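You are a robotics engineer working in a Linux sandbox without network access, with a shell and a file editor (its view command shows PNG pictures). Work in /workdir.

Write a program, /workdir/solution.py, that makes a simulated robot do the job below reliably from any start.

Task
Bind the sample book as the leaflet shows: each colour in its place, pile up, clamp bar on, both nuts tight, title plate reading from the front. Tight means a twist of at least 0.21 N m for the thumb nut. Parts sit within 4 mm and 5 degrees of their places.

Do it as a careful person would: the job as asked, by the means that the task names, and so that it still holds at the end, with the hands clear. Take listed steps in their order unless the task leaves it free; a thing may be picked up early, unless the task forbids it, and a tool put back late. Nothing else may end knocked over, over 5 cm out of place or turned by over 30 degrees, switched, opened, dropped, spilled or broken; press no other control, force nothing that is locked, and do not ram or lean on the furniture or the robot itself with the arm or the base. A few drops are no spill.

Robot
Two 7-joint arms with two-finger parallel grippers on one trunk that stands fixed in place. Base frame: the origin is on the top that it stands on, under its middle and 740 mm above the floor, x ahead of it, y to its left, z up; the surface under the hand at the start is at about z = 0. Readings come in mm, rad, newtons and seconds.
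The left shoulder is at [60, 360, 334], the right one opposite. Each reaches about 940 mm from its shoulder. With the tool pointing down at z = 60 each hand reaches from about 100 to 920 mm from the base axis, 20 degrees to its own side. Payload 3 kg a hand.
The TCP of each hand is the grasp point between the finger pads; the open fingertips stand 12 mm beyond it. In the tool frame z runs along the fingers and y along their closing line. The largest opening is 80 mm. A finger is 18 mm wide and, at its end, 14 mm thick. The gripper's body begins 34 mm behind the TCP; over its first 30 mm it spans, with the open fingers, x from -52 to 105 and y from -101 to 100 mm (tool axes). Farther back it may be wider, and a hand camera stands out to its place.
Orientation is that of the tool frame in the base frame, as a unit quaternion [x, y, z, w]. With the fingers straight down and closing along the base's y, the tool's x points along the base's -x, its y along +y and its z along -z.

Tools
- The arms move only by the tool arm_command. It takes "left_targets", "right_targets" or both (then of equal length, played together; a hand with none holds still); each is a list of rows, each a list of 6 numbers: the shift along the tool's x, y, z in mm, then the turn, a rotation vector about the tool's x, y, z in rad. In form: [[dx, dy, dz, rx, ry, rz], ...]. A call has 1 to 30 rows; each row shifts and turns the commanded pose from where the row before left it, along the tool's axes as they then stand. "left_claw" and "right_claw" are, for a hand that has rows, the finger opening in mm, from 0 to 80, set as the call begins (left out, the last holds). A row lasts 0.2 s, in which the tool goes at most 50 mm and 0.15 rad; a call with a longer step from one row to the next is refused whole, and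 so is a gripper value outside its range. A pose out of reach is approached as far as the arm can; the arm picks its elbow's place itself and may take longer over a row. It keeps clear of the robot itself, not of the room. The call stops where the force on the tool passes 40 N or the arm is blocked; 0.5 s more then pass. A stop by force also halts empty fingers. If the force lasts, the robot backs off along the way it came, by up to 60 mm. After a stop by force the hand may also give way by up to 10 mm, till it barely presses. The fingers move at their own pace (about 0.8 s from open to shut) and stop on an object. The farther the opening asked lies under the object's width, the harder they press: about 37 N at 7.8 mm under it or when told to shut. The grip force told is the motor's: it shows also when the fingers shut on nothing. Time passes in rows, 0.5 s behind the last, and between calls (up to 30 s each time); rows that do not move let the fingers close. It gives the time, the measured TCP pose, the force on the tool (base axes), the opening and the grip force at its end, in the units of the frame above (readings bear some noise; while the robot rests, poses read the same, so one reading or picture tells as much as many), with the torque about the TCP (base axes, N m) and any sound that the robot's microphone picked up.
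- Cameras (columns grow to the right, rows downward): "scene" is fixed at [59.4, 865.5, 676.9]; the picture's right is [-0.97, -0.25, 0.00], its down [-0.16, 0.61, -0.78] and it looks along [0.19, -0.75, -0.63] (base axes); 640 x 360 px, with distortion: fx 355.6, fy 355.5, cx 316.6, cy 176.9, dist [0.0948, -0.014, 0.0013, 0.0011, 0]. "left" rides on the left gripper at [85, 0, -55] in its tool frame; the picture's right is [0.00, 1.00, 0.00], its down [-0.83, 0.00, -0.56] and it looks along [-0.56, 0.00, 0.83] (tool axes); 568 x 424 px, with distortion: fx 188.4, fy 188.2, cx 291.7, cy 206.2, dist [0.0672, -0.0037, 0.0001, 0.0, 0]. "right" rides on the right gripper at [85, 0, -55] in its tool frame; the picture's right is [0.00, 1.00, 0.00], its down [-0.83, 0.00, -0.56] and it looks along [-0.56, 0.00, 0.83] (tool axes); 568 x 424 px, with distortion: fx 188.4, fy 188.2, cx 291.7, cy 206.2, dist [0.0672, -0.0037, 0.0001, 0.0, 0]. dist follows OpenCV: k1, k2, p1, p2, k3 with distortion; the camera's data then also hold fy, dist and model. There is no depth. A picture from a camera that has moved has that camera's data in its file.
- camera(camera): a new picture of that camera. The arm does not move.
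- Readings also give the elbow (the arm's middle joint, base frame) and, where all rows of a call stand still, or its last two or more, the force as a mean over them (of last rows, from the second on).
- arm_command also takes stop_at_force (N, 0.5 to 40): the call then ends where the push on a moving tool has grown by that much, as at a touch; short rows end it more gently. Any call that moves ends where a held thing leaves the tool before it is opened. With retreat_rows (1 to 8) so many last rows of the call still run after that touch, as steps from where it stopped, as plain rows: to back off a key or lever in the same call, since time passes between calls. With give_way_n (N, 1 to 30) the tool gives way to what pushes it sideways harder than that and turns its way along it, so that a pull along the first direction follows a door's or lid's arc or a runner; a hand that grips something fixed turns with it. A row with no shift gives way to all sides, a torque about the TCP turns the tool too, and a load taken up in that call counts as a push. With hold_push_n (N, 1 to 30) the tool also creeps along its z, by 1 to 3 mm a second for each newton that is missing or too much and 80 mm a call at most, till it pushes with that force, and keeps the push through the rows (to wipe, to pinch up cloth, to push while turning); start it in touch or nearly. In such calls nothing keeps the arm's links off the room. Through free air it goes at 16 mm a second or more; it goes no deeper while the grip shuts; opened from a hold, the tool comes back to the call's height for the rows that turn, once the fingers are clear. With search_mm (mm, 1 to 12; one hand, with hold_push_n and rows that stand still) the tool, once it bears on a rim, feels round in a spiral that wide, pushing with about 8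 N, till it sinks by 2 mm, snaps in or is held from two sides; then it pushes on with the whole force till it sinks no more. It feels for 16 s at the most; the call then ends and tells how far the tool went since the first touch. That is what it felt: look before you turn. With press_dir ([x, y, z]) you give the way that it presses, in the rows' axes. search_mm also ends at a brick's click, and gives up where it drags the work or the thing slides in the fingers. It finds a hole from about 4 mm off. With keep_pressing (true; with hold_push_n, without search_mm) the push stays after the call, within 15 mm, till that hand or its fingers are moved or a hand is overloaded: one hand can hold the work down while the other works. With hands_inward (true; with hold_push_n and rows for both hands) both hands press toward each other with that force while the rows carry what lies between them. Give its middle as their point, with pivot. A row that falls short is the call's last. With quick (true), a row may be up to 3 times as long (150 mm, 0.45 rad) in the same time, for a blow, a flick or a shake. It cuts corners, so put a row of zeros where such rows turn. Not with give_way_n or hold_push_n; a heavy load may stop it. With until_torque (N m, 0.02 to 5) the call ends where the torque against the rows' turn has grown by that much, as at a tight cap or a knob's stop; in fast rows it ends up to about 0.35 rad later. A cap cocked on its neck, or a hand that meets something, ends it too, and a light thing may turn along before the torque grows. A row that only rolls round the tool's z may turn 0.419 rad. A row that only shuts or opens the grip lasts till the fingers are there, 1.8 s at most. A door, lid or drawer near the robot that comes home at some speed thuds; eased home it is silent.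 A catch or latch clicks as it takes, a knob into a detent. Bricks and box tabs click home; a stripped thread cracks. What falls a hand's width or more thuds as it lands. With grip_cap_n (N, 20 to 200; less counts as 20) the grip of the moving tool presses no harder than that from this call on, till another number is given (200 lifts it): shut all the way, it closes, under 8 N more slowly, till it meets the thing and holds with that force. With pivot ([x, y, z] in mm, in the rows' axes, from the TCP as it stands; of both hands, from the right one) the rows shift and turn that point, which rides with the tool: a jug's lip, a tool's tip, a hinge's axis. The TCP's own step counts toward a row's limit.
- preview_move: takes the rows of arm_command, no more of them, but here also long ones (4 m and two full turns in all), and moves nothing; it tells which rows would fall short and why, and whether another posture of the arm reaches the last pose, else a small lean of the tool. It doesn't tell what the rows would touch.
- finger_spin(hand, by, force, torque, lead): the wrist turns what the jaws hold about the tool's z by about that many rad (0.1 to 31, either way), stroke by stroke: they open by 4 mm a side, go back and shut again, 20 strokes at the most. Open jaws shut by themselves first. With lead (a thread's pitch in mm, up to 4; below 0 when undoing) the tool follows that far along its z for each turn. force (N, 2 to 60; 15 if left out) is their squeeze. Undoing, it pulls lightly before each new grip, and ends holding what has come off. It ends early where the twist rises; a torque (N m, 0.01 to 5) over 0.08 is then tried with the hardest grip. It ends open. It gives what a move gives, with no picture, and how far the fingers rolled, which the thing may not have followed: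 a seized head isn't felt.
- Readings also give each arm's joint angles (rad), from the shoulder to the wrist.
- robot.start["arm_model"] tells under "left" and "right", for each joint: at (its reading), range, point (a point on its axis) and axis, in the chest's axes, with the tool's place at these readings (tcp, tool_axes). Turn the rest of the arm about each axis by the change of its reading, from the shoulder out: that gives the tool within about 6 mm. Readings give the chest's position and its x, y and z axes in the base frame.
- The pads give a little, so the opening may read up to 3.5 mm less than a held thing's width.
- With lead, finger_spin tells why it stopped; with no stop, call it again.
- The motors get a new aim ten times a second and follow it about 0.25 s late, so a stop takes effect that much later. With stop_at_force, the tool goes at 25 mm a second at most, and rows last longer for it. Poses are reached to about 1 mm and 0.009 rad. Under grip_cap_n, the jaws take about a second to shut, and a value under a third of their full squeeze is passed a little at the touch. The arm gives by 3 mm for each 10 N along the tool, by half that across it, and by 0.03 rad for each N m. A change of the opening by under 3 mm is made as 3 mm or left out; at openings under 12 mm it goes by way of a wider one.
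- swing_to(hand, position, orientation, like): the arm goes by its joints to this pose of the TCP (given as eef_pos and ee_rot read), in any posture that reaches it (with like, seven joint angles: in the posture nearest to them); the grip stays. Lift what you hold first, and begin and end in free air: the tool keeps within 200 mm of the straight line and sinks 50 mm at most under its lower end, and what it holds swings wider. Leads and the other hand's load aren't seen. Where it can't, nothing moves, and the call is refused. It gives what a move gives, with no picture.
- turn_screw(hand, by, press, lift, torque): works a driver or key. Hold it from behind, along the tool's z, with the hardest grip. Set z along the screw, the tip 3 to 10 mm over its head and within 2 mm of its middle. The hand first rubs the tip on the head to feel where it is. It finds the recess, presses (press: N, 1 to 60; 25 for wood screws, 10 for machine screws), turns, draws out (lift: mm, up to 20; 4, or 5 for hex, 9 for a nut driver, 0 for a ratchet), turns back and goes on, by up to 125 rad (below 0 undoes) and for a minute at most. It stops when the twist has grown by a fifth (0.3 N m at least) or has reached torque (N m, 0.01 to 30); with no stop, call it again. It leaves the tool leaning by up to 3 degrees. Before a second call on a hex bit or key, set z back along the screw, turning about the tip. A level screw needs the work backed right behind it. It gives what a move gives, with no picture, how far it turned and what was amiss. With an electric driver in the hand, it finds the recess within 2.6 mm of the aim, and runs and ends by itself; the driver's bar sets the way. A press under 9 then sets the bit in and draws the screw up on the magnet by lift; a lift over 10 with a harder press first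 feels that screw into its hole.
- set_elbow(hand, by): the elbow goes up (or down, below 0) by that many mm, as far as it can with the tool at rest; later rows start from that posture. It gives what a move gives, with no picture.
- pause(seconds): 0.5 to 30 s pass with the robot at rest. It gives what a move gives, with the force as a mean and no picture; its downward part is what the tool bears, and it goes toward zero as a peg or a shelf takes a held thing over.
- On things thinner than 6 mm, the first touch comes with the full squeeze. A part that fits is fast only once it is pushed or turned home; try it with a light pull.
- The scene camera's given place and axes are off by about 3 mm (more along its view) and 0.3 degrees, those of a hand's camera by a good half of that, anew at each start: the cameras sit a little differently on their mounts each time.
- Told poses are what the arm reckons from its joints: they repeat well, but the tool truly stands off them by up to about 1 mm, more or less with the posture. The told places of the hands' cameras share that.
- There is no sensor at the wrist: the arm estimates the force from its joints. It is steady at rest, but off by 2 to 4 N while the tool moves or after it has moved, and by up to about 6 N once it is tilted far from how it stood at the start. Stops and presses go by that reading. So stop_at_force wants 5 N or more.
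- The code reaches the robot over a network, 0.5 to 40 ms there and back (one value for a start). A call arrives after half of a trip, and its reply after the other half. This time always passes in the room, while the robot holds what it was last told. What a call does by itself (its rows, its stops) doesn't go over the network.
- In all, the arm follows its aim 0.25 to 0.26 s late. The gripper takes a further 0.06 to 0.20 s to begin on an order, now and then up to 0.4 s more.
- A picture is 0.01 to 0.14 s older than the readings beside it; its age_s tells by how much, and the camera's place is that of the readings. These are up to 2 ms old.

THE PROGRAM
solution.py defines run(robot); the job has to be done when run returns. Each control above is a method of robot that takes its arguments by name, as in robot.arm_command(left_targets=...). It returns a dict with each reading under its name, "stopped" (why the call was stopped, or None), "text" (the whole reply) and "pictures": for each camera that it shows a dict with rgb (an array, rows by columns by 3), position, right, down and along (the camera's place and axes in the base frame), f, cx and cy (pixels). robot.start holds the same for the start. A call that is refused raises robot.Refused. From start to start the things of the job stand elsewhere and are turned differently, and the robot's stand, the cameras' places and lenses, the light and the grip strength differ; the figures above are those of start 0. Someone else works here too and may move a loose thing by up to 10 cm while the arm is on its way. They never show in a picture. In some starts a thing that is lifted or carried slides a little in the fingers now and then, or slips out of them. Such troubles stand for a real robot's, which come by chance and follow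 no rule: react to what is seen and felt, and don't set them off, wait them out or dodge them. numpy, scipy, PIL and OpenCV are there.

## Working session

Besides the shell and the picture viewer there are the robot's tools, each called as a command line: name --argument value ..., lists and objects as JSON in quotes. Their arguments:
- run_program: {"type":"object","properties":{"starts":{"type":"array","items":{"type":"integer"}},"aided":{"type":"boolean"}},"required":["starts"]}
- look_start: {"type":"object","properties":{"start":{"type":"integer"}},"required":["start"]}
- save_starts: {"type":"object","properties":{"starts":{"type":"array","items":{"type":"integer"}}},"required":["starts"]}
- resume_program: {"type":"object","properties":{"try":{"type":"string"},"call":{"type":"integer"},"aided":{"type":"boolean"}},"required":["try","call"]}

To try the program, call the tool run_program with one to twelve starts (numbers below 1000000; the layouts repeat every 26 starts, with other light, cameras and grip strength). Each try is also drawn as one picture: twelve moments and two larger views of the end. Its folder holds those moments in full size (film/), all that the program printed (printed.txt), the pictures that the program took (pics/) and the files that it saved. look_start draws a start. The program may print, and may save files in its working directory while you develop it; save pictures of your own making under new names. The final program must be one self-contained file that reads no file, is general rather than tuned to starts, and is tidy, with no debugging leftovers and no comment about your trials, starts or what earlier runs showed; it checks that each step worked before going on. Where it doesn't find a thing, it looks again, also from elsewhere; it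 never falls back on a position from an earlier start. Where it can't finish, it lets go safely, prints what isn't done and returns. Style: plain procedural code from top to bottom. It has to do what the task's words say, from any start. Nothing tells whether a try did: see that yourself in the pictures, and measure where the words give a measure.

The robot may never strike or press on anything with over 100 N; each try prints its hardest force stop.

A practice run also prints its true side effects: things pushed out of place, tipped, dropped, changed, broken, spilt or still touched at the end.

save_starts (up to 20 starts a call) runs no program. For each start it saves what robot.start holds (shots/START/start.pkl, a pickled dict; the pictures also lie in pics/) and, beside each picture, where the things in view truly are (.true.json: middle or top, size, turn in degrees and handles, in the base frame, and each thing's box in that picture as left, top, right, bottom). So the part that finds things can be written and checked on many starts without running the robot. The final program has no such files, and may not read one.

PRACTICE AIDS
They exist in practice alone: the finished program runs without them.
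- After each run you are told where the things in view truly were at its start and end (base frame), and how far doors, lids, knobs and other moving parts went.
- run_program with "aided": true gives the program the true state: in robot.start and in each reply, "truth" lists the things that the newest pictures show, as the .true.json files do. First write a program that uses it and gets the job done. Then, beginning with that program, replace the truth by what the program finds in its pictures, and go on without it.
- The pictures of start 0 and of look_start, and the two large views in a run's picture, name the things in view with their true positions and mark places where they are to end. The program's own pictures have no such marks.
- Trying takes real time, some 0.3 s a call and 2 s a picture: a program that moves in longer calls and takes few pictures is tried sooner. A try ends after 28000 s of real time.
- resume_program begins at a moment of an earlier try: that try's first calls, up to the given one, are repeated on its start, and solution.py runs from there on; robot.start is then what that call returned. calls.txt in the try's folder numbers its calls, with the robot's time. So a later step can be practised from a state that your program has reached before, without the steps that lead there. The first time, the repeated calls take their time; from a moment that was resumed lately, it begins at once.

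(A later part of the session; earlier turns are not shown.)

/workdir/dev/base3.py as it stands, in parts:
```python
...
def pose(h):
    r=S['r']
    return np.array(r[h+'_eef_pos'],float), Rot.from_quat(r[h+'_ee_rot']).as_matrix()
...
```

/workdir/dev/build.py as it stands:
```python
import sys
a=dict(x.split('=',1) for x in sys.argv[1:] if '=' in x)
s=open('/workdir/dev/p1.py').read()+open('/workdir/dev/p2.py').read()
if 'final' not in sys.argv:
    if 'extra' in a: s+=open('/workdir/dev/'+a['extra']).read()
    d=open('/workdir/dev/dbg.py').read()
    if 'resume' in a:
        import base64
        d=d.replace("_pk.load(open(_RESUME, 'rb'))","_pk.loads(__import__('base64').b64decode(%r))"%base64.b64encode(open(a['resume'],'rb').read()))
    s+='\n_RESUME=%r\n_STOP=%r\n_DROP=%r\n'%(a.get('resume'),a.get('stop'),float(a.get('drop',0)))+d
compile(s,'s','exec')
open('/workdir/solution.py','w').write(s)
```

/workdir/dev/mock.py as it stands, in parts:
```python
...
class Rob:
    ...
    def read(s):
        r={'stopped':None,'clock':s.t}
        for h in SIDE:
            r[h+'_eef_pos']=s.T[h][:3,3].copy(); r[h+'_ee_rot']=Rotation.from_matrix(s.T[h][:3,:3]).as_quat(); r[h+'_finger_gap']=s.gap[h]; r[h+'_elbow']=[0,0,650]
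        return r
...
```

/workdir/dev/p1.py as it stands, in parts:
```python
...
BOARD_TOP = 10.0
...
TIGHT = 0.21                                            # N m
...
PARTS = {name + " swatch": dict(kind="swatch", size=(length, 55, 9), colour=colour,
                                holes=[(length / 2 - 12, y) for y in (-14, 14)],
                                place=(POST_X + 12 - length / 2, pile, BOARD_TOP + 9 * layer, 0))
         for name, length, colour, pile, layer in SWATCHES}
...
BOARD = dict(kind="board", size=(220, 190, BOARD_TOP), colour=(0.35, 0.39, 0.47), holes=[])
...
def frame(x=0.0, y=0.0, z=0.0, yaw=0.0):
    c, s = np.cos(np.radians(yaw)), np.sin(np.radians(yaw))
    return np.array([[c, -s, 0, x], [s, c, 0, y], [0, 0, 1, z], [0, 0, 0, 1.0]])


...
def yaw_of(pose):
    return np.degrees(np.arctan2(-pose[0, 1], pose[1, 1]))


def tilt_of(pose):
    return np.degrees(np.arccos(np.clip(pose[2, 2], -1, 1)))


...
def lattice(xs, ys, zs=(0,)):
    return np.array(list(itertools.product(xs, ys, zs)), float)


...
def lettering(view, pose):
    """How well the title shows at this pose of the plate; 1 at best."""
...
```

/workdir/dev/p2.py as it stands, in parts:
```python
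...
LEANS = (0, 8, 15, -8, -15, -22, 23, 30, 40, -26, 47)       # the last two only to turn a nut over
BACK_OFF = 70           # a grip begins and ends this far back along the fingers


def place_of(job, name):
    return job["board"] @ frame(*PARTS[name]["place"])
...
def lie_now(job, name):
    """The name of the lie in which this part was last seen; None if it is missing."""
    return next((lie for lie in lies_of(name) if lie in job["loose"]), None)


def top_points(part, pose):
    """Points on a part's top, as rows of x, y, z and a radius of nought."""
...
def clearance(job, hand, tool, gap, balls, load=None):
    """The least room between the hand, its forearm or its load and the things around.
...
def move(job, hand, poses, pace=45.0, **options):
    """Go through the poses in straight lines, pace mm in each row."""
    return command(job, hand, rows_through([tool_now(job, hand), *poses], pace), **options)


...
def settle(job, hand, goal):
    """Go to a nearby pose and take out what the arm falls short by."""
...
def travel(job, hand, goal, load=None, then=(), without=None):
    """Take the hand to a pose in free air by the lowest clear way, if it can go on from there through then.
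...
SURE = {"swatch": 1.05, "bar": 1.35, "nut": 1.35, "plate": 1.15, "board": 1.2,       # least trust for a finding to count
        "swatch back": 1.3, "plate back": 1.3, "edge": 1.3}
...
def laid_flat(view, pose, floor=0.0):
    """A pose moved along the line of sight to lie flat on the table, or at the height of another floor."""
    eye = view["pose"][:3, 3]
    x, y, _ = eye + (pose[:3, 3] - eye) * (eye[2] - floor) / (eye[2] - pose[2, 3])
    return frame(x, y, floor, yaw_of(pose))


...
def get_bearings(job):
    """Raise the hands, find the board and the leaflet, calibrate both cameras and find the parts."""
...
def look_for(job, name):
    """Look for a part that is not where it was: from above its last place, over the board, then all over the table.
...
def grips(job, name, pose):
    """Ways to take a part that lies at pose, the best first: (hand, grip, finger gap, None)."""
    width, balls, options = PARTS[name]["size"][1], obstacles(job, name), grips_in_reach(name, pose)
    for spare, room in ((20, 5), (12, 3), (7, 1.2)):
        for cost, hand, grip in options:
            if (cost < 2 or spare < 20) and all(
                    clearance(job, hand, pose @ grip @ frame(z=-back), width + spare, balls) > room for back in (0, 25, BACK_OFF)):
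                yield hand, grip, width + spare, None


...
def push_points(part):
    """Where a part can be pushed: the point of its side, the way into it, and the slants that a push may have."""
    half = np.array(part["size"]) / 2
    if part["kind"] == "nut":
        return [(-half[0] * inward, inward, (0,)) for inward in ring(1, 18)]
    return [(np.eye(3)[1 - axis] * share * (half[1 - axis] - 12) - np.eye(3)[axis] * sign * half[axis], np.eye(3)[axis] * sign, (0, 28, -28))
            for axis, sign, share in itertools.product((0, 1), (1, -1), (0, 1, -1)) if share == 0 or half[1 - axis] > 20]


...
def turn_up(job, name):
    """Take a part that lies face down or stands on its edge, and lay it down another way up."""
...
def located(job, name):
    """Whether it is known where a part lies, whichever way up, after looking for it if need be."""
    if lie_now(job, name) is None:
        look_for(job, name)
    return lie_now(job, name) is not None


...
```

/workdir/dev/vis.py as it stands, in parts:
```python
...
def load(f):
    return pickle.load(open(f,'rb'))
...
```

```bash
cd /workdir; for s in 131 133 135 138; do echo == $s; grep -nE "SPILLED|turn_up|hand_over|lay_down|see |look_for|take" runs/041_start$s/log.txt | cut -c1-200 | head -60; done | head -220
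```

```text
== 131
21:>take title plate #64
24: see title plate True  [397.7 -356.1 0.0 y-50.5 t0.0] truth (398.00,-356.00,7.00) -50.00 0
25:take -> (right,[0.5 -0.5 16.8 y179.7 t0.0])
27:SPILLED title plate 86.41
28:>look_for title plate #83
30: see title plate True  [482.3 -419.4 0.0 y-151.9 t0.0] truth (484.00,-419.00,7.00) -152.00 0
31:look_for -> True
32:>take title plate #86
35: see title plate True  [483.5 -419.0 0.0 y-151.9 t0.0] truth (484.00,-419.00,7.00) -152.00 0
36:take -> (right,[-0.5 0.5 17.3 y180.0 t0.3])
37:SPILLED title plate 72.55
38:>look_for title plate #100
40: see title plate False title plate face down [548.2 -354.3 0.0 y106.5 t0.0] truth (549.00,-354.00,7.00) -73.00 180
41:look_for -> False
42:>take clamp bar #103
46: see clamp bar True  [383.9 560.2 0.0 y-89.4 t0.0] truth (385.00,560.00,5.00) -89.00 0
47:take -> (left,[-0.2 0.1 13.8 y-179.9 t-0.1])
49:SPILLED clamp bar 81.40
50:>look_for clamp bar #120
52: see clamp bar True  [368.7 561.6 0.0 y74.1 t0.0] truth (369.00,561.00,5.00) -106.00 0
53:look_for -> True
54:>take clamp bar #123
57: see clamp bar True  [368.6 561.7 0.0 y73.9 t0.0] truth (369.00,561.00,5.00) -106.00 0
58:take -> (left,[0.1 0.2 14.0 y-0.2 t-0.4])
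59:SPILLED clamp bar 76.53
60:>look_for clamp bar #140
62: see clamp bar True  [425.8 543.3 0.0 y78.4 t0.0] truth (426.00,543.00,5.00) -101.00 180
63:look_for -> True
64:>take clamp bar #143
67: see clamp bar True  [425.9 543.6 0.0 y-101.6 t0.0] truth (426.00,543.00,5.00) -101.00 180
68:take -> (left,[-0.4 -0.3 13.6 y-0.0 t0.2])
70:SPILLED clamp bar 87.73
71:>look_for clamp bar #159
73: see clamp bar True  [483.8 524.6 0.0 y-70.0 t0.0] truth (485.00,525.00,5.00) -70.00 0
74:look_for -> True
75:>take clamp bar #162
78: see clamp bar True  [483.8 524.9 0.0 y109.9 t0.0] truth (485.00,525.00,5.00) -70.00 0
79:take -> (left,[0.2 0.4 14.4 y179.8 t-0.1])
80:SPILLED clamp bar 78.04
81:>look_for clamp bar #179
83: see clamp bar False clamp bar on edge [535.4 510.7 0.0 y67.0 t0.0] truth (536.00,510.00,12.00) -113.00 90
84:look_for -> False
85:>turn_up title plate face down #182
86: >take title plate face down #182
89:  see title plate face down True  [548.4 -353.7 0.0 y106.5 t0.0] truth (549.00,-354.00,7.00) -73.00 180
90: take -> (right,[0.1 0.2 13.8 y179.7 t-0.2])
91: >hand_over right title plate face down [0.1 0.2 13.8 y179.7 t-0.2] #194
93: hand_over -> (left,title plate,[-27.9 0.0 17.0 y180.0 t-0.0])
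94: >lay_down left title plate [-27.9 0.0 17.0 y180.0 t-0.0] #208
96:  see title plate True  [377.0 444.9 0.0 y-0.1 t0.0] truth (377.00,444.00,7.00) 0.00 0
97: lay_down -> None
98:turn_up -> None
99:>turn_up clamp bar on edge #216
100: >take clamp bar on edge #216
103:  see clamp bar on edge True  [535.4 511.1 0.0 y-113.0 t0.0] truth (536.00,510.00,12.00) -113.00 90
104: take -> (left,[-0.2 -0.2 25.0 y-0.3 t0.0])
105: >lay_down left clamp bar on edge [-0.2 -0.2 25.0 y-0.3 t0.0] #225
107:  see clamp bar on edge False clamp bar [487.8 568.5 0.0 y-113.4 t0.0] truth (489.00,568.00,5.00) -113.00 180
108:  >look_for clamp bar on edge #235
110:   see clamp bar on edge False clamp bar [487.8 568.1 0.0 y66.8 t0.0] truth (489.00,568.00,5.00) -113.00 180
== 133
20:>take title plate #63
23: see title plate True  [372.4 -463.9 0.0 y176.0 t0.0] truth (372.00,-464.00,7.00) 176.00 0
24:take -> (right,[0.2 -0.0 17.1 y-179.7 t-0.1])
25:SPILLED title plate 76.49
26:>look_for title plate #80
28: see title plate False title plate face down [429.0 -563.9 0.0 y166.0 t0.0] truth (429.00,-564.00,7.00) 166.00 180
29:look_for -> False
30:>take clamp bar #83
33: see clamp bar True  [270.2 418.9 0.0 y-140.3 t0.0] truth (270.00,419.00,5.00) -140.00 0
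34:take -> (left,[18.1 0.1 15.9 y-0.1 t15.1])
35:SPILLED clamp bar -82.12
36:>look_for clamp bar #102
38: see clamp bar True  [590.3 461.6 0.0 y143.4 t0.0] truth (590.00,462.00,5.00) 143.00 0
39:look_for -> True
40:>take clamp bar #105
43: see clamp bar True  [590.1 462.0 0.0 y143.3 t0.0] truth (590.00,462.00,5.00) 143.00 0
44:take -> (left,[-0.0 -0.1 14.6 y-179.9 t-0.2])
46:SPILLED clamp bar -87.83
47:>look_for clamp bar #119
49: see clamp bar True  [587.5 448.0 0.0 y-30.5 t0.0] truth (587.00,448.00,5.00) 150.00 0
50:look_for -> True
51:>take clamp bar #122
54: see clamp bar True  [587.7 448.4 0.0 y149.3 t0.0] truth (587.00,448.00,5.00) 150.00 0
55:take -> (left,[-0.3 -0.2 13.4 y-0.3 t0.0])
56:SPILLED clamp bar -74.20
57:>look_for clamp bar #137
59: see clamp bar True  [610.7 473.6 0.0 y-30.4 t0.0] truth (611.00,474.00,5.00) 150.00 0
60:look_for -> True
61:>take clamp bar #140
64: see clamp bar True  [610.9 474.1 0.0 y-30.5 t0.0] truth (611.00,474.00,5.00) 150.00 0
65:take -> (left,[0.0 -0.4 14.4 y0.1 t0.2])
67:SPILLED clamp bar -82.02
68:>look_for clamp bar #156
70: see clamp bar True  [629.5 450.8 0.0 y148.9 t0.0] truth (629.00,451.00,5.00) 149.00 0
71:look_for -> True
72:>turn_up title plate face down #159
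73: >take title plate face down #159
76:  see title plate face down True  [427.5 -563.6 0.0 y166.1 t0.0] truth (429.00,-564.00,7.00) 166.00 180
77: take -> (right,[-0.1 0.4 13.3 y179.9 t0.2])
78: >hand_over right title plate face down [-0.1 0.4 13.3 y179.9 t0.2] #173
79: hand_over -> (left,title plate,[27.9 0.0 17.0 y180.0 t-0.0])
80: >lay_down left title plate [27.9 0.0 17.0 y180.0 t-0.0] #186
82:  see title plate True  [565.0 332.3 0.0 y89.4 t0.0] truth (565.00,332.00,7.00) 90.00 0
83: lay_down -> None
84:turn_up -> None
== 135
20:>take title plate #63
86: see title plate True  [261.8 -373.5 0.0 y179.3 t0.0] truth (262.00,-374.00,7.00) 179.00 0
87:take -> (right,[0.1 0.6 19.6 y-179.8 t23.1])
88:SPILLED title plate 78.99
89:>look_for title plate #138
91: see title plate False title plate face down [372.0 -398.8 0.0 y6.5 t0.0] truth (372.00,-398.00,7.00) -174.00 180
92:look_for -> False
93:>take clamp bar #141
96: see clamp bar True  [379.2 560.5 0.0 y170.3 t0.0] truth (380.00,560.00,5.00) -10.00 0
97:take -> (left,[-0.3 0.1 13.9 y-179.9 t-0.0])
98:SPILLED clamp bar -74.99
99:>look_for clamp bar #160
101: see clamp bar True  [461.4 500.2 0.0 y-15.4 t0.0] truth (462.00,500.00,5.00) -15.00 180
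102:look_for -> True
103:>take clamp bar #163
106: see clamp bar True  [461.8 500.3 0.0 y-15.4 t0.0] truth (462.00,500.00,5.00) -15.00 180
107:take -> (left,[0.1 -0.1 14.5 y-0.1 t-0.0])
109:SPILLED clamp bar -81.95
110:>look_for clamp bar #179
112: see clamp bar True  [505.5 633.8 0.0 y-38.9 t0.0] truth (506.00,634.00,5.00) -39.00 0
113:look_for -> True
114:>take clamp bar #182
117: see clamp bar True  [505.5 634.1 0.0 y-38.9 t0.0] truth (506.00,634.00,5.00) -39.00 0
118:take -> (left,[18.4 1.4 14.1 y-0.3 t-0.4])
120:SPILLED clamp bar -83.17
121:>look_for clamp bar #197
123: see clamp bar False clamp bar on edge [530.9 564.3 0.0 y167.4 t0.0] truth (532.00,564.00,12.00) -13.00 90
124:look_for -> False
125:>turn_up title plate face down #200
126: >take title plate face down #200
129:  see title plate face down True  [371.6 -398.1 0.0 y6.5 t0.0] truth (372.00,-398.00,7.00) -174.00 180
130: take -> (right,[0.2 0.0 13.9 y-0.1 t-0.1])
131: >hand_over right title plate face down [0.2 0.0 13.9 y-0.1 t-0.1] #212
132: hand_over -> (left,title plate,[-27.8 0.0 17.0 y-0.0 t-0.0])
133: >lay_down left title plate [-27.8 0.0 17.0 y-0.0 t-0.0] #225
135:  see title plate True  [489.0 426.9 0.0 y89.8 t0.0] truth (489.00,427.00,7.00) 90.00 0
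136: lay_down -> None
137:turn_up -> None
138:>turn_up clamp bar on edge #233
139: >take clamp bar on edge #233
142:  see clamp bar on edge True  [531.1 565.2 0.0 y167.3 t0.0] truth (532.00,564.00,12.00) -13.00 90
143: take -> (left,[0.1 0.8 25.0 y-179.9 t0.0])
144: >lay_down left clamp bar on edge [0.1 0.8 25.0 y-179.9 t0.0] #242
146:  see clamp bar on edge False clamp bar [571.0 502.4 0.0 y-102.6 t0.0] truth (572.00,502.00,5.00) 77.00 0
147:  >look_for clamp bar on edge #252
149:   see clamp bar on edge False clamp bar [571.0 502.1 0.0 y-102.6 t0.0] truth (572.00,502.00,5.00) 77.00 0
150:  look_for -> False
151: lay_down -> None
152:turn_up -> None
== 138
20:>take title plate #63
23: see title plate True  [374.3 -324.1 0.0 y7.1 t0.0] truth (375.00,-324.00,7.00) 7.00 0
24:take -> (right,[0.2 -0.3 17.8 y180.0 t0.4])
25:SPILLED title plate -78.57
26:>look_for title plate #82
28: see title plate False None None truth (246.00,-279.00,7.00) -95.00 0
30: see title plate True  [245.9 -278.7 0.0 y-95.3 t0.0] truth (246.00,-279.00,7.00) -95.00 0
31:look_for -> True
32:>take title plate #88
35: see title plate True  [244.6 -276.9 0.0 y-95.6 t0.0] truth (246.00,-279.00,7.00) -95.00 0
36:take -> (left,[-0.7 0.1 17.8 y0.1 t-7.5])
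37:>lay_down left title plate [-0.7 0.1 17.8 y0.1 t-7.5] #103
39: see title plate True  [265.3 -177.0 0.0 y-140.7 t0.0] truth (267.00,-178.00,7.00) -140.00 0
40:lay_down -> None
41:>take title plate #111
44: see title plate True  [266.7 -177.5 0.0 y-140.6 t0.0] truth (267.00,-178.00,7.00) -140.00 0
45:take -> (right,[0.0 -0.1 18.2 y-179.9 t8.2])
46:SPILLED title plate -77.20
47:>look_for title plate #130
49: see title plate False title plate face down [338.3 -339.8 0.0 y117.0 t0.0] truth (339.00,-340.00,7.00) -63.00 180
50:look_for -> False
51:>take clamp bar #133
54: see clamp bar True  [331.5 554.6 0.0 y-93.2 t0.0] truth (333.00,555.00,5.00) -93.00 0
55:take -> (left,[0.2 0.2 14.3 y0.1 t-0.0])
56:SPILLED clamp bar 74.95
57:>look_for clamp bar #149
59: see clamp bar False clamp bar on edge [409.4 610.1 0.0 y-94.0 t0.0] truth (410.00,610.00,12.00) -94.00 90
60:look_for -> False
61:>turn_up title plate face down #152
62: >take title plate face down #152
65:  see title plate face down True  [336.5 -337.8 0.0 y116.9 t0.0] truth (339.00,-340.00,7.00) -63.00 180
66: take -> (left,[0.3 0.1 14.1 y180.0 t-0.1])
67: >hand_over left title plate face down [0.3 0.1 14.1 y180.0 t-0.1] #165
68: hand_over -> (right,title plate,[-27.7 0.0 17.0 y180.0 t-0.0])
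69: >lay_down right title plate [-27.7 0.0 17.0 y180.0 t-0.0] #178
71:  see title plate True  [381.9 -305.5 0.0 y134.7 t0.0] truth (383.00,-305.00,7.00) 135.00 0
72: lay_down -> None
73:turn_up -> None
74:>turn_up clamp bar on edge #186
75: >take clamp bar on edge #186
78:  see clamp bar on edge True  [408.3 594.6 0.0 y86.0 t0.0] truth (410.00,610.00,12.00) -94.00 90
81:  see clamp bar on edge True  [408.5 597.2 0.0 y-94.0 t0.0] truth (410.00,610.00,12.00) -94.00 90
82: take -> (left,[-0.4 0.5 24.5 y-179.8 t0.2])
83: >lay_down left clamp bar on edge [-0.4 0.5 24.5 y-179.8 t0.2] #201
85:  see clamp bar on edge False clamp bar [412.4 610.0 0.0 y86.5 t0.0] truth (413.00,611.00,5.00) -93.00 0
86:  >look_for clamp bar on edge #211
88:   see clamp bar on edge False clamp bar [412.7 610.4 0.0 y86.4 t0.0] truth (413.00,611.00,5.00) -93.00 0
89:  look_for -> False
90: lay_down -> None
91:turn_up -> None
```

```bash
cd /workdir; cat dev/x8.py; cat dev/dbg.py; head -20 runs/040_start131/calls.txt | cut -c1-200; grep -n "on edge" runs/039_start*/log.txt | cut -c1-200 | head -20
```

```text
def run(robot):
    job = dict(robot=robot.r, reading=robot.start); hand = 'right'
    job['reading'] = robot.r.arm_command(right_targets=[[0.] * 6])
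    def say(t): print(t, _f(tool_now(job, hand)), gap_now(job, hand), job['reading'][hand + '_wrist_force'], (job['reading']['stopped'] or '')[:60])
    def pic():
        r = robot.r.camera(camera=hand); print([(t['centre'], t['yaw'], t['tilt']) for t in r['truth'] if 'plate' in t['name']])
    say('start'); pic()
    high = frame(z=10) @ tool_now(job, hand)
    set_fingers(job, hand, 27); say('open'); pic()
    move(job, hand, [high], 4, stop_at_force=8); say('high'); pic()
    for y in (9, 15, 21, 27, 33):
        move(job, hand, [high @ frame(y=y)], 4, stop_at_force=8); say(y); pic()


# ================================================================ dev hooks
import pickle as _pk, time as _tm, traceback as _tb
_LOG = open('log.txt', 'w'); _D = {'all': [], 'n': 0, 'depth': 0, 'job': None, 'truth': {}}
def _f(x):
    if isinstance(x, np.ndarray) and x.shape == (4, 4):
        t = tilt_of(x); return '[%.1f %.1f %.1f y%.1f t%.1f]' % (*x[:3, 3], yaw_of(x), t if t < 90 else np.degrees(np.arctan2(x[2, 0], -x[2, 2])))
    if isinstance(x, np.ndarray): return str(np.round(x, 1)) if x.size < 8 else '<a>'
    if isinstance(x, dict): return ''
    if isinstance(x, (list, tuple, set)): return '(' + ','.join(_f(y) for y in x) + ')' if len(x) < 5 else '<%d>' % len(x)
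    if isinstance(x, (float, np.floating)): return '%.2f' % x
    return str(x)
def _log(*a): print(' ' * _D['depth'] + ' '.join(_f(x) for x in a), file=_LOG, flush=True)
def _wrap(name, pre=False):
    f = globals()[name]
    def g(*a, **k):
        if pre: _log('>' + name, *a[1:], '#%d' % _D['n']); _D['depth'] += 1
        try: r = f(*a, **k)
        finally:
            if pre: _D['depth'] -= 1
        _log(name, *(a[1:] if not pre else ()), '->', r)
        return r
    globals()[name] = g
for _n in ['fit_part', 'take', 'put_in', 'lay_down', 'look_for', 'get_bearings', 'set_on_post', 'set_in_pocket', 'thread_on', 'tighten', 'come_round', 'draw_tight', 'turn_up', 'hand_over', 'topple']:
    if _n in globals(): _wrap(_n, True)
for _n in ['reach_for', 'line_up', 'sink', 'sits', 'upside_down']:
    if _n in globals(): _wrap(_n)
_travel = travel
def travel(job, hand, goal, *a, **k):
    r = _travel(job, hand, goal, *a, **k)
    if not r: _log('travel FAILED', hand, goal)
    return r
def _tr(name):
    t = _D['truth'].get(lies_of(name)[0] if name in PARTS else name)
    if 'nut' in name: return [(t['centre'], t['yaw'], t['tilt']) for t in _D['all'] if 'nut' in t['name']]
    return ('truth', t['centre'], t['yaw'], t['tilt']) if t else ()
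_fit = fit_closely
def fit_closely(view, part, guess, spread):
    r = _fit(view, part, guess, spread)
    if r[1] > 0.5 or spread[0] == 3:
        n = [n for n in PARTS if PARTS[n] is part][0]
        _log('fit', n, r, 'off', inverse(guess) @ r[0], *_tr(n))
    return r
_fb = fit_board
def twist_now(job, hand):
    t = job['reading'][hand + '_ft_torque'][2]; _log('twist_now', hand, '->', '%.2f/%.1f' % (t, gap_now(job, hand))); return t
def fit_board(job, view, guess, judge=min):
    r = _fb(job, view, guess, judge); _log('board', r, job['board'], *_tr('sample board')); return r
_see = see
def see(job, hand, name, centre):
    r = _see(job, hand, name, centre); l = lie_now(job, name); _log('see', name, r, l if l != name else '', job['loose'].get(l) if r or l != name else '', *_tr(name)); return r
_rng = np.random.default_rng(); _dropped = set()
_lu = line_up
def line_up(job, hand, name, grip):
    if _DROP and name not in _dropped and list(PARTS).index(name) > _D.get('hard', -1) and holds(job, hand, name):
        _dropped.add(name); seat = seat_for(job, name, hand, grip)
        if seat is not None and _rng.random() < _DROP:
            goal = viewing_pose(job, seat @ grip, seat)
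            if _travel(job, hand, goal, (PARTS[name], inverse(grip)), without=name):
                a = _rng.uniform(0, 6.283); u = np.array([np.cos(a), np.sin(a), 0])
                p = moved(job['board'], [_rng.uniform(-130, 95), _rng.uniform(-115, 115), 0]) - (goal @ inverse(grip))[:3, 3]; p[2] = 0
                if move(job, hand, [frame(*p - 25 * u) @ goal], 30):
                    move(job, hand, [frame(*p + 10 * u) @ goal], 18, **{hand + '_claw': 80.0})
                    set_fingers(job, hand, 80); _log('INJECTED DROP', name, tool_now(job, hand) @ inverse(grip)); return None
    return _lu(job, hand, name, grip)
class _Robot:
    def __init__(s, r): s.r = r; s.start = r.start; s.Refused = r.Refused
    def __getattr__(s, n):
        f = getattr(s.r, n)
        def g(**k):
            _D['n'] += 1
            r = f(**k)
            if n == 'camera':
                job = _D['job']; h = k['camera']
                _D['truth'] = {t['name']: t for t in r.get('truth') or []}
                _D['all'] = r.get('truth') or []
                p = dict(r['pictures'][h]); p['rgb'] = cv2.imencode('.jpg', p['rgb'], [1, 96])[1] if _JPG else p['rgb']
                _pk.dump({'pic': p, 'r': {k: v for k, v in job['reading'].items() if k not in ('pictures', 'text')}, 'truth': [t for t in r.get('truth') or [] if any(w in t['name'] for w in ('swatch', 'nut', 'bar', 'plate', 'board', 'leaflet'))], 'hand': h,
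                          'job': {k: v for k, v in job.items() if k not in ('robot', 'reading')}}, open('v%04d.pkl' % _D['n'], 'wb'))
                _log('pic', _D['n'], h, tool_now(job, h))
            elif n == 'arm_command' and 'stop_at_force' in k and r['stopped'] and k['stop_at_force'] in (7, 12) and r['left_eef_pos' if 'left_targets' in k else 'right_eef_pos'][2] < 24:
                _log('touch', r['left_eef_pos' if 'left_targets' in k else 'right_eef_pos'])
            elif n == 'preview_move':
                if 'every row is in reach' not in r['text']: _log('preview:', r['text'][:170].replace('\n', ' '))
            elif r['stopped'] and 'force on the tool changed' not in r['stopped'] or n != 'arm_command':
                _log('!!', '#%d' % _D['n'], 't%.0f' % r['clock'], r['left_eef_pos' if 'left_targets' in k else 'right_eef_pos'], (r['stopped'] or '').split(';')[0][11:200], r['text'].split('\n')[-1][:300] if n != 'arm_command' else '')
            if n != 'camera' and n != 'preview_move':
                for l in r['text'].split('\n'):
                    if 'sound' in l or 'heard' in l or 'microphone' in l: _log('!!', l[:150])
            return r
        return g
_JPG = False
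_gb = get_bearings
def get_bearings(job):
    _D['job'] = job
    if _RESUME:
        st = _pk.load(open(_RESUME, 'rb')); job.update(st['job']); _D['n'] = st['n']
        job['reading'] = job['robot'].arm_command(left_targets=[[0.] * 6]); return True
    r = _gb(job); _log({k: 0 for k in job}, 'loose', len(job['loose']), 'missing', [n for n in STEPS if n not in job['loose']], job['board'], job['leaflet'])
    if r and _DROP: _D['hard'] = max([i for i, n in enumerate(STEPS) if n in job['loose'] and next(grips(job, n, job['loose'][n]), None) is None], default=-1)
    return r
_fp = fit_part
def fit_part(job, name):
    if name in job['placed']: return 'left'
    _pk.dump({'job': {k: v for k, v in job.items() if k not in ('robot', 'reading')}, 'n': _D['n']}, open('state_%s.pkl' % name.replace(' ', '_'), 'wb'))
    if name == _STOP: raise SystemExit
    return _fp(job, name)
_run = run
def run(robot):
    try: _run(_Robot(robot))
    except SystemExit: pass
    except Exception: _log(_tb.format_exc()); print(_tb.format_exc()[-400:])
    _log('cpu', _tm.process_time())
1 1.2 s arm_command
2 2.9 s arm_command
3 3.6 s arm_command
4 4.8 s arm_command
5 5.5 s arm_command
6 6.3 s arm_command
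7 6.3 s preview_move
8 10.7 s arm_command
9 10.7 s preview_move
10 15.1 s arm_command
11 15.1 s preview_move
12 17.6 s arm_command
13 17.6 s camera
14 17.7 s preview_move
15 20.1 s arm_command
16 20.1 s camera
17 20.1 s preview_move
18 21.7 s arm_command
19 21.7 s camera
20 21.8 s preview_move
runs/039_start131/log.txt:29: see title plate False title plate on edge [485.3 -424.6 9.7 y-144.7 t15.3] truth (490.00,-423.00,12.00) -141.00 90
runs/039_start131/log.txt:95:SURVEYED title plate title plate on edge [489.4 -424.1 0.0 y38.2 t0.0] before ((title plate on edge,[485.3 -424.6 9.7 y-144.7 t15.3]))
runs/039_start131/log.txt:98:>turn_up title plate on edge #213
runs/039_start131/log.txt:99: >take title plate on edge #213
runs/039_start131/log.txt:100:  reach_for title plate on edge False -> (right,[0.0 0.0 22.0 y180.0 t-0.0],33,None)
runs/039_start131/log.txt:102:  see title plate on edge True  [487.8 -422.6 0.0 y38.3 t0.0] truth (490.00,-423.00,12.00) -141.00 90
runs/039_start131/log.txt:103:  reach_for title plate on edge False -> (right,[0.0 0.0 23.1 y180.0 t8.0],33,None)
runs/039_start131/log.txt:105:  see title plate on edge True  [488.4 -423.4 0.0 y-141.7 t0.0] truth (490.00,-423.00,12.00) -141.00 90
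runs/039_start131/log.txt:107: >lay_down right title plate on edge [-0.4 0.2 22.8 y180.0 t7.9] #225
runs/039_start131/log.txt:108:  >topple right title plate on edge #229
runs/039_start131/log.txt:111:  see title plate on edge True  [577.5 -402.2 0.0 y-142.1 t0.0] truth (579.00,-401.00,12.00) -142.00 90
runs/039_start131/log.txt:114:>turn_up title plate on edge #235
runs/039_start131/log.txt:115: >take title plate on edge #235
runs/039_start131/log.txt:116:  reach_for title plate on edge False -> (right,[0.0 0.0 22.0 y180.0 t-0.0],33,None)
runs/039_start131/log.txt:118:  see title plate on edge True  [575.0 -404.0 0.0 y38.0 t0.0] truth (579.00,-401.00,12.00) -142.00 90
runs/039_start131/log.txt:120:  >look_for title plate on edge #247
runs/039_start131/log.txt:122:   see title plate on edge True  [577.0 -400.9 0.0 y-141.9 t0.0] truth (578.00,-401.00,12.00) -142.00 90
runs/039_start131/log.txt:126:>turn_up title plate on edge #250
runs/039_start131/log.txt:127: >take title plate on edge #250
runs/039_start131/log.txt:128:  reach_for title plate on edge False -> (right,[0.0 0.0 22.0 y180.0 t-0.0],33,None)
```

```bash
cd /workdir; ls runs/039_start131/ | grep -E "^v02(0|1)"; sed -n 93,102p runs/039_start131/log.txt | cut -c1-160; python3 - <<'E'
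import pickle,glob
f=sorted(glob.glob('runs/039_start131/v02[01]*.pkl'))
print(f)
v=pickle.load(open([x for x in f if int(x[-8:-4])<=213][-1],'rb'))
import numpy as np
print({k:np.round(p[:3,3]) for k,p in v['job']['loose'].items()})
pickle.dump({'job':v['job'],'n':213},open('dev/st213.pkl','wb'))
E
cat > dev/x9.py <<'E'


def run(robot):
    job = dict(robot=robot, reading=robot.start)
    get_bearings(job)
    name = "title plate"
    job['loose'].pop(lie_now(job, name), None)
    job['loose'][name] = frame(489, -424)
    look_for(job, name)
    job.update(deadline=job['reading']['clock'] + 400, tried=[])
    while job['reading']['clock'] < job['deadline'] and located(job, name) and name not in job['loose']:
        turn_up(job, lie_now(job, name))
    print(name, '->', lie_now(job, name))
E
python3 dev/build.py extra=x9.py resume=dev/st213.pkl
```

```text
v0201.pkl
v0204.pkl
v0207.pkl
v0210.pkl
v0213.pkl
v0216.pkl
v0219.pkl
pic 210 right [449.3 -202.7 341.2 y21.9 t29.8]
pic 213 right [256.7 10.7 340.0 y62.3 t30.1]
SURVEYED title plate title plate on edge [489.4 -424.1 0.0 y38.2 t0.0] before ((title plate on edge,[485.3 -424.6 9.7 y-144.7 t15.3]))
SURVEYED clamp bar clamp bar [474.8 591.0 0.0 y-166.4 t0.0] before ((clamp bar,[474.6 591.1 0.0 y-166.5 t0.0]))
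SURVEYED black swatch black swatch face down [435.5 -404.5 0.0 y23.8 t0.0] before ((black swatch face down,[435.9 -403.8 0.0 y-156.3 t0.0]))
>turn_up title plate on edge #213
 >take title plate on edge #213
  reach_for title plate on edge False -> (right,[0.0 0.0 22.0 y180.0 t-0.0],33,None)
  pic 216 right [482.1 -400.0 96.1 y35.1 t7.5]
  see title plate on edge True  [487.8 -422.6 0.0 y38.3 t0.0] truth (490.00,-423.00,12.00) -141.00 90
['runs/039_start131/v0201.pkl', 'runs/039_start131/v0204.pkl', 'runs/039_start131/v0207.pkl', 'runs/039_start131/v0210.pkl', 'runs/039_start131/v0213.pkl', 'runs/039_start131/v0216.pkl', 'runs/039_start131/v0219.pkl']
{'brown swatch': array([393., 247.,   0.]), 'yellow swatch': array([ 148., -157.,    0.]), 'beige swatch': array([ 558., -243.,    0.]), 'purple swatch': array([178., 238.,   0.]), 'orange swatch': array([590., 459.,   0.]), 'first nut': array([ 307., -309.,    0.]), 'title plate on edge': array([ 485., -425.,   10.]), 'second nut': array([310., 374.,   0.]), 'clamp bar': array([475., 591.,   0.]), 'red swatch': array([421., 333.,   0.]), 'blue swatch': array([ 391., -211.,    0.]), 'black swatch face down': array([ 436., -404.,    0.]), 'grey swatch': array([436., -66.,   0.]), 'green swatch': array([274., -77.,   0.])}
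```

resume_program --try "039_start131" --call 213 --aided true

```text
start 131: the program ran to its end; ended at 407 s after 29 calls; force stops 0; side effects: none; picture: runs/042_start131/film.png
truly, at the start (base frame, mm): grey swatch middle [436.0, -66.0, 5.0], turned -88.0 degrees; brown swatch middle [395.0, 247.0, 5.0], turned -85.0 degrees; red swatch middle [423.0, 333.0, 5.0], turned -94.0 degrees; blue swatch middle [391.0, -211.0, 5.0], turned -86.0 degrees; beige swatch middle [557.0, -241.0, 5.0], turned 16.0 degrees; orange swatch middle [591.0, 460.0, 5.0], turned -47.0 degrees; green swatch middle [274.0, -78.0, 5.0], turned -112.0 degrees; yellow swatch middle [150.0, -157.0, 5.0], turned 118.0 degrees; clamp bar middle [385.0, 560.0, 5.0], turned -89.0 degrees; title plate middle [398.0, -356.0, 7.0], turned -50.0 degrees; thumb nut middle [311.0, 373.0, 8.0], turned 156.0 degrees; thumb nut middle [307.0, -309.0, 8.0], turned 15.0 degrees; leaflet middle [629.0, 85.0, 133.0], turned -90.0 degrees; sample board middle [340.0, 85.0, 39.0], turned -90.0 degrees
truly, at the end (base frame, mm): grey swatch middle [436.0, -66.0, 5.0], turned -88.0 degrees; brown swatch middle [395.0, 247.0, 5.0], turned -85.0 degrees; red swatch middle [423.0, 333.0, 5.0], turned -94.0 degrees; blue swatch middle [391.0, -211.0, 5.0], turned -86.0 degrees; beige swatch middle [557.0, -241.0, 5.0], turned 16.0 degrees; orange swatch middle [591.0, 460.0, 5.0], turned -47.0 degrees; green swatch middle [274.0, -78.0, 5.0], turned -112.0 degrees; black swatch middle [437.0, -404.0, 5.0], turned 114.0 degrees; yellow swatch middle [150.0, -157.0, 5.0], turned 118.0 degrees; clamp bar middle [475.0, 591.0, 5.0], turned -166.0 degrees; title plate middle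 [605.0, -426.0, 7.0], turned -145.0 degrees; thumb nut middle [307.0, -309.0, 8.0], turned 15.0 degrees
truly, parts that move: kit box inner wall turns from 90 (shut) to 0 (open) degrees: -0 at the start, -0 to -0 on the way, -0 at the end
title plate -> title plate
```

```bash
cd /workdir; cut -c1-200 runs/042_start131/log.txt
```

```text
>look_for title plate #214
 pic 217 right [489.7 -423.6 188.3 y-8.4 t15.0]
 see title plate False title plate on edge [489.4 -422.9 0.0 y-141.6 t0.0] truth (490.00,-423.00,12.00) -141.00 90
look_for -> False
>turn_up title plate on edge #217
 >take title plate on edge #217
  reach_for title plate on edge False -> (right,[0.0 0.0 25.0 y180.0 t-0.0],33,None)
  pic 220 right [489.3 -422.0 95.0 y38.6 t-0.1]
  see title plate on edge True  [482.2 -428.6 0.0 y-141.8 t0.0] truth (490.00,-423.00,12.00) -141.00 90
  reach_for title plate on edge False -> (right,[0.0 0.0 25.0 y180.0 t-0.0],33,None)
  pic 223 right [481.8 -428.8 94.8 y37.9 t-0.1]
  see title plate on edge True  [485.1 -426.7 0.0 y-141.9 t0.0] truth (490.00,-423.00,12.00) -141.00 90
 take -> (right,[-0.2 0.3 24.8 y-179.6 t-0.1])
 >lay_down right title plate on edge [-0.2 0.3 24.8 y-179.6 t-0.1] #229
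  !! #232 t388 (558.00,-377.70,44.70) row 4 (right hand): the held thing left the tool 
  pic 239 right [525.4 -336.7 94.3 y38.4 t-0.0]
  see title plate on edge False title plate [603.0 -426.3 0.0 y-145.0 t0.0] truth (605.00,-426.00,7.00) -145.00 0
  >look_for title plate on edge #239
   pic 242 right [576.6 -422.9 189.9 y-7.0 t14.9]
   see title plate on edge False title plate [603.9 -426.3 0.0 y-144.9 t0.0] truth (605.00,-426.00,7.00) -145.00 0
  look_for -> False
 lay_down -> None
turn_up -> None
cpu 33.58
```

```bash
cd /workdir; python3 dev/build.py final; awk '{ if (length($0) > 130) print length($0)": "NR }' solution.py | sort -n | tail -50 | tr '\n' ' '; echo; python3 -m pyflakes solution.py 2>&1 | head; python3 - <<'E'
import ast,re
s=open('/workdir/solution.py').read()
t=ast.parse(s)
names=[n.name for n in t.body if isinstance(n,ast.FunctionDef)]+[x.id for n in t.body if isinstance(n,ast.Assign) for tt in n.targets for x in ast.walk(tt) if isinstance(x,ast.Name)]
print([n for n in names if len(re.findall(r'\b'+n+r'\b',s))<2])
E
cd dev; time OMP_NUM_THREADS=1 python3 mock.py "[0]" 2>&1 | tail -5
```

```text
131: 1135 132: 327 132: 934 133: 271 134: 1272 135: 1301 136: 496 136: 823 141: 1176 142: 1604 148: 1309 
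python3.13: No module named pyflakes
['run']
L21/0 16s purple(230,385,y-73): shover(270,407) l | first(224,523,y87): l lay(293,593) l
L22/0 28s yellow(106,57,y-65): shover(151,78) r
L23/0 3s purple(159,449,y100): l lay(386,412) l | first(284,402,y-124): l lay(386,412) l
L24/0 4s first(303,415,y148): l lay(379,445) l
L25/0 32s red(618,482,y19): shovel(602,529) l
real	2m8.688s
user	3m45.954s
sys	0m0.179s
```

```bash
cd /workdir; awk '{ if (length($0) > 128) print NR": "$0 }' solution.py
```

```text
271:         return [("ink", True, lattice(np.linspace(*ends, 6), (-4, 0, 4))) for ends in ((-50, -28), (-24, -2), (6, 26), (30, 50))] + [
327:         groups.append((np.where(ground["seen"], image if wanted else 1 - image, 0.2 if wanted else 0.7).astype(np.float32), points))
496:     return max((pose @ frame(x, y) for x, y, _ in lattice(np.arange(-4, 4.1, 0.5), (-1, 0, 1))), key=lambda near: lettering(view, near))
823:         for bounds in ((0, 0, 999), (125, 0, 999), (125, 380, 999), (125, 380, 420), (200, 380, 420), (330, 330, 999), (330, 380, 420)):
895:     tops = np.vstack([top_points(BOARD, job["board"])] + [top_points(PARTS[name], pose) for name, pose in job["placed"].items()])
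934:                 if score * (1 + agreed) > SURE[part["kind"]] and abs(pose[2, 3]) < 4.5 and (part["kind"] == "edge" or not on_board):
1135:                     clearance(job, hand, pose @ grip @ frame(z=-back), width + spare, balls) > room for back in (0, 25, BACK_OFF)):
1163:         tip = contact - inward * (ahead * (9 + abs(lean) / 5) + aside * (7.5 if finger else 14.5) + 6) + [0, 0, 3 + abs(lean) / 7]
1176:     return [(np.eye(3)[1 - axis] * share * (half[1 - axis] - 12) - np.eye(3)[axis] * sign * half[axis], np.eye(3)[axis] * sign, (0, 28, -28))
1272:     return np.linalg.norm(off[:3, 3]) < (3 if PARTS[name]["kind"] == "plate" else 4.5) and tilt_of(off) < 3.5 and abs(yaw_of(off)) < 4
1301:             if np.linalg.norm((job["loose"][name] - planned)[:3, 3]) > 5 or not travel(job, hand, planned @ grip @ frame(z=-BACK_OFF)):
1309:         arrived = move(job, hand, [tool @ frame(z=-BACK_OFF), tool @ frame(z=-28)], 20, stop_at_force=12) and settle(job, hand, tool @ frame(z=-22))
1604:         if gaps[-1] > gaps[lowest] + 1.3 and len(twists) > lowest + 4 and np.convolve(twists[lowest:], np.ones(4) / 4, "valid").max() > TIGHT:
```

```bash
cd /workdir; cp dev/p1.py dev/p1_042.bak; cp dev/p2.py dev/p2_042.bak; python3 - <<'E'
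def rep(f, pairs):
    s=open(f).read()
    for a,b in pairs:
        assert s.count(a)==1,a
        s=s.replace(a,b)
    open(f,'w').write(s)
rep('dev/p1.py',[
('''        return [("ink", True, lattice(np.linspace(*ends, 6), (-4, 0, 4))) for ends in ((-50, -28), (-24, -2), (6, 26), (30, 50))] + [
''','''        quarters = ((-50, -28), (-24, -2), (6, 26), (30, 50))
        return [("ink", True, lattice(np.linspace(*ends, 6), (-4, 0, 4))) for ends in quarters] + [
'''),
('''        groups.append((np.where(ground["seen"], image if wanted else 1 - image, 0.2 if wanted else 0.7).astype(np.float32), points))
''','''        image = np.where(ground["seen"], image if wanted else 1 - image, 0.2 if wanted else 0.7)
        groups.append((image.astype(np.float32), points))
'''),
('''    return max((pose @ frame(x, y) for x, y, _ in lattice(np.arange(-4, 4.1, 0.5), (-1, 0, 1))), key=lambda near: lettering(view, near))
''','''    nearby = (pose @ frame(x, y) for x, y, _ in lattice(np.arange(-4, 4.1, 0.5), (-1, 0, 1)))
    return max(nearby, key=lambda near: lettering(view, near))
'''),
])
rep('dev/p2.py',[
('''        for bounds in ((0, 0, 999), (125, 0, 999), (125, 380, 999), (125, 380, 420), (200, 380, 420), (330, 330, 999), (330, 380, 420)):
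''','''        for bounds in DETOURS:
'''),
('''BACK_OFF = 70           # a grip begins and ends this far back along the fingers
''','''BACK_OFF = 70           # a grip begins and ends this far back along the fingers
# The ways that a hand may take, from the most direct one on: least height, least and greatest radius.
DETOURS = ((0, 0, 999), (125, 0, 999), (125, 380, 999), (125, 380, 420), (200, 380, 420), (330, 330, 999), (330, 380, 420))
'''),
('''    tops = np.vstack([top_points(BOARD, job["board"])] + [top_points(PARTS[name], pose) for name, pose in job["placed"].items()])
''','''    tops = np.vstack([top_points(BOARD, job["board"])]
                     + [top_points(PARTS[name], pose) for name, pose in job["placed"].items()])
'''),
('''                if score * (1 + agreed) > SURE[part["kind"]] and abs(pose[2, 3]) < 4.5 and (part["kind"] == "edge" or not on_board):
                    found.append((score * (1 + agreed), name, laid_flat(view, pose, BOARD_TOP * on_board)))
''','''                trust = score * (1 + agreed)
                if trust > SURE[part["kind"]] and abs(pose[2, 3]) < 4.5 and (part["kind"] == "edge" or not on_board):
                    found.append((trust, name, laid_flat(view, pose, BOARD_TOP * on_board)))
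'''),
('''            if (cost < 2 or spare < 20) and all(
                    clearance(job, hand, pose @ grip @ frame(z=-back), width + spare, balls) > room for back in (0, 25, BACK_OFF)):
''','''            way_in = (pose @ grip @ frame(z=-back) for back in (0, 25, BACK_OFF))
            if (cost < 2 or spare < 20) and all(clearance(job, hand, tool, width + spare, balls) > room for tool in way_in):
'''),
('''        tip = contact - inward * (ahead * (9 + abs(lean) / 5) + aside * (7.5 if finger else 14.5) + 6) + [0, 0, 3 + abs(lean) / 7]
''','''        stand_off = ahead * (9 + abs(lean) / 5) + aside * (7.5 if finger else 14.5) + 6
        tip = contact - inward * stand_off + [0, 0, 3 + abs(lean) / 7]
'''),
('''    half = np.array(part["size"]) / 2
    if part["kind"] == "nut":''','''    half, axes = np.array(part["size"]) / 2, np.eye(3)
    if part["kind"] == "nut":'''),
('''    return [(np.eye(3)[1 - axis] * share * (half[1 - axis] - 12) - np.eye(3)[axis] * sign * half[axis], np.eye(3)[axis] * sign, (0, 28, -28))
''','''    return [(axes[1 - axis] * share * (half[1 - axis] - 12) - axes[axis] * sign * half[axis], axes[axis] * sign, (0, 28, -28))
'''),
('''    return np.linalg.norm(off[:3, 3]) < (3 if PARTS[name]["kind"] == "plate" else 4.5) and tilt_of(off) < 3.5 and abs(yaw_of(off)) < 4
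''','''    limit = 3 if PARTS[name]["kind"] == "plate" else 4.5
    return np.linalg.norm(off[:3, 3]) < limit and tilt_of(off) < 3.5 and abs(yaw_of(off)) < 4
'''),
('''            if np.linalg.norm((job["loose"][name] - planned)[:3, 3]) > 5 or not travel(job, hand, planned @ grip @ frame(z=-BACK_OFF)):
''','''            elsewhere = np.linalg.norm((job["loose"][name] - planned)[:3, 3]) > 5
            if elsewhere or not travel(job, hand, planned @ grip @ frame(z=-BACK_OFF)):
'''),
('''        arrived = move(job, hand, [tool @ frame(z=-BACK_OFF), tool @ frame(z=-28)], 20, stop_at_force=12) and settle(job, hand, tool @ frame(z=-22))
''','''        arrived = (move(job, hand, [tool @ frame(z=-BACK_OFF), tool @ frame(z=-28)], 20, stop_at_force=12)
                   and settle(job, hand, tool @ frame(z=-22)))
'''),
('''        if gaps[-1] > gaps[lowest] + 1.3 and len(twists) > lowest + 4 and np.convolve(twists[lowest:], np.ones(4) / 4, "valid").max() > TIGHT:
''','''        climbed = gaps[-1] > gaps[lowest] + 1.3 and len(twists) > lowest + 4
        if climbed and np.convolve(twists[lowest:], np.ones(4) / 4, "valid").max() > TIGHT:
'''),
])
E
python3 dev/build.py final; cp solution.py dev/final_043.py; awk '{ if (length($0) > 128) print NR": "$0 }' solution.py; python3 -c "
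import solution" ; rm -rf __pycache__
```

```text
(no output)
```

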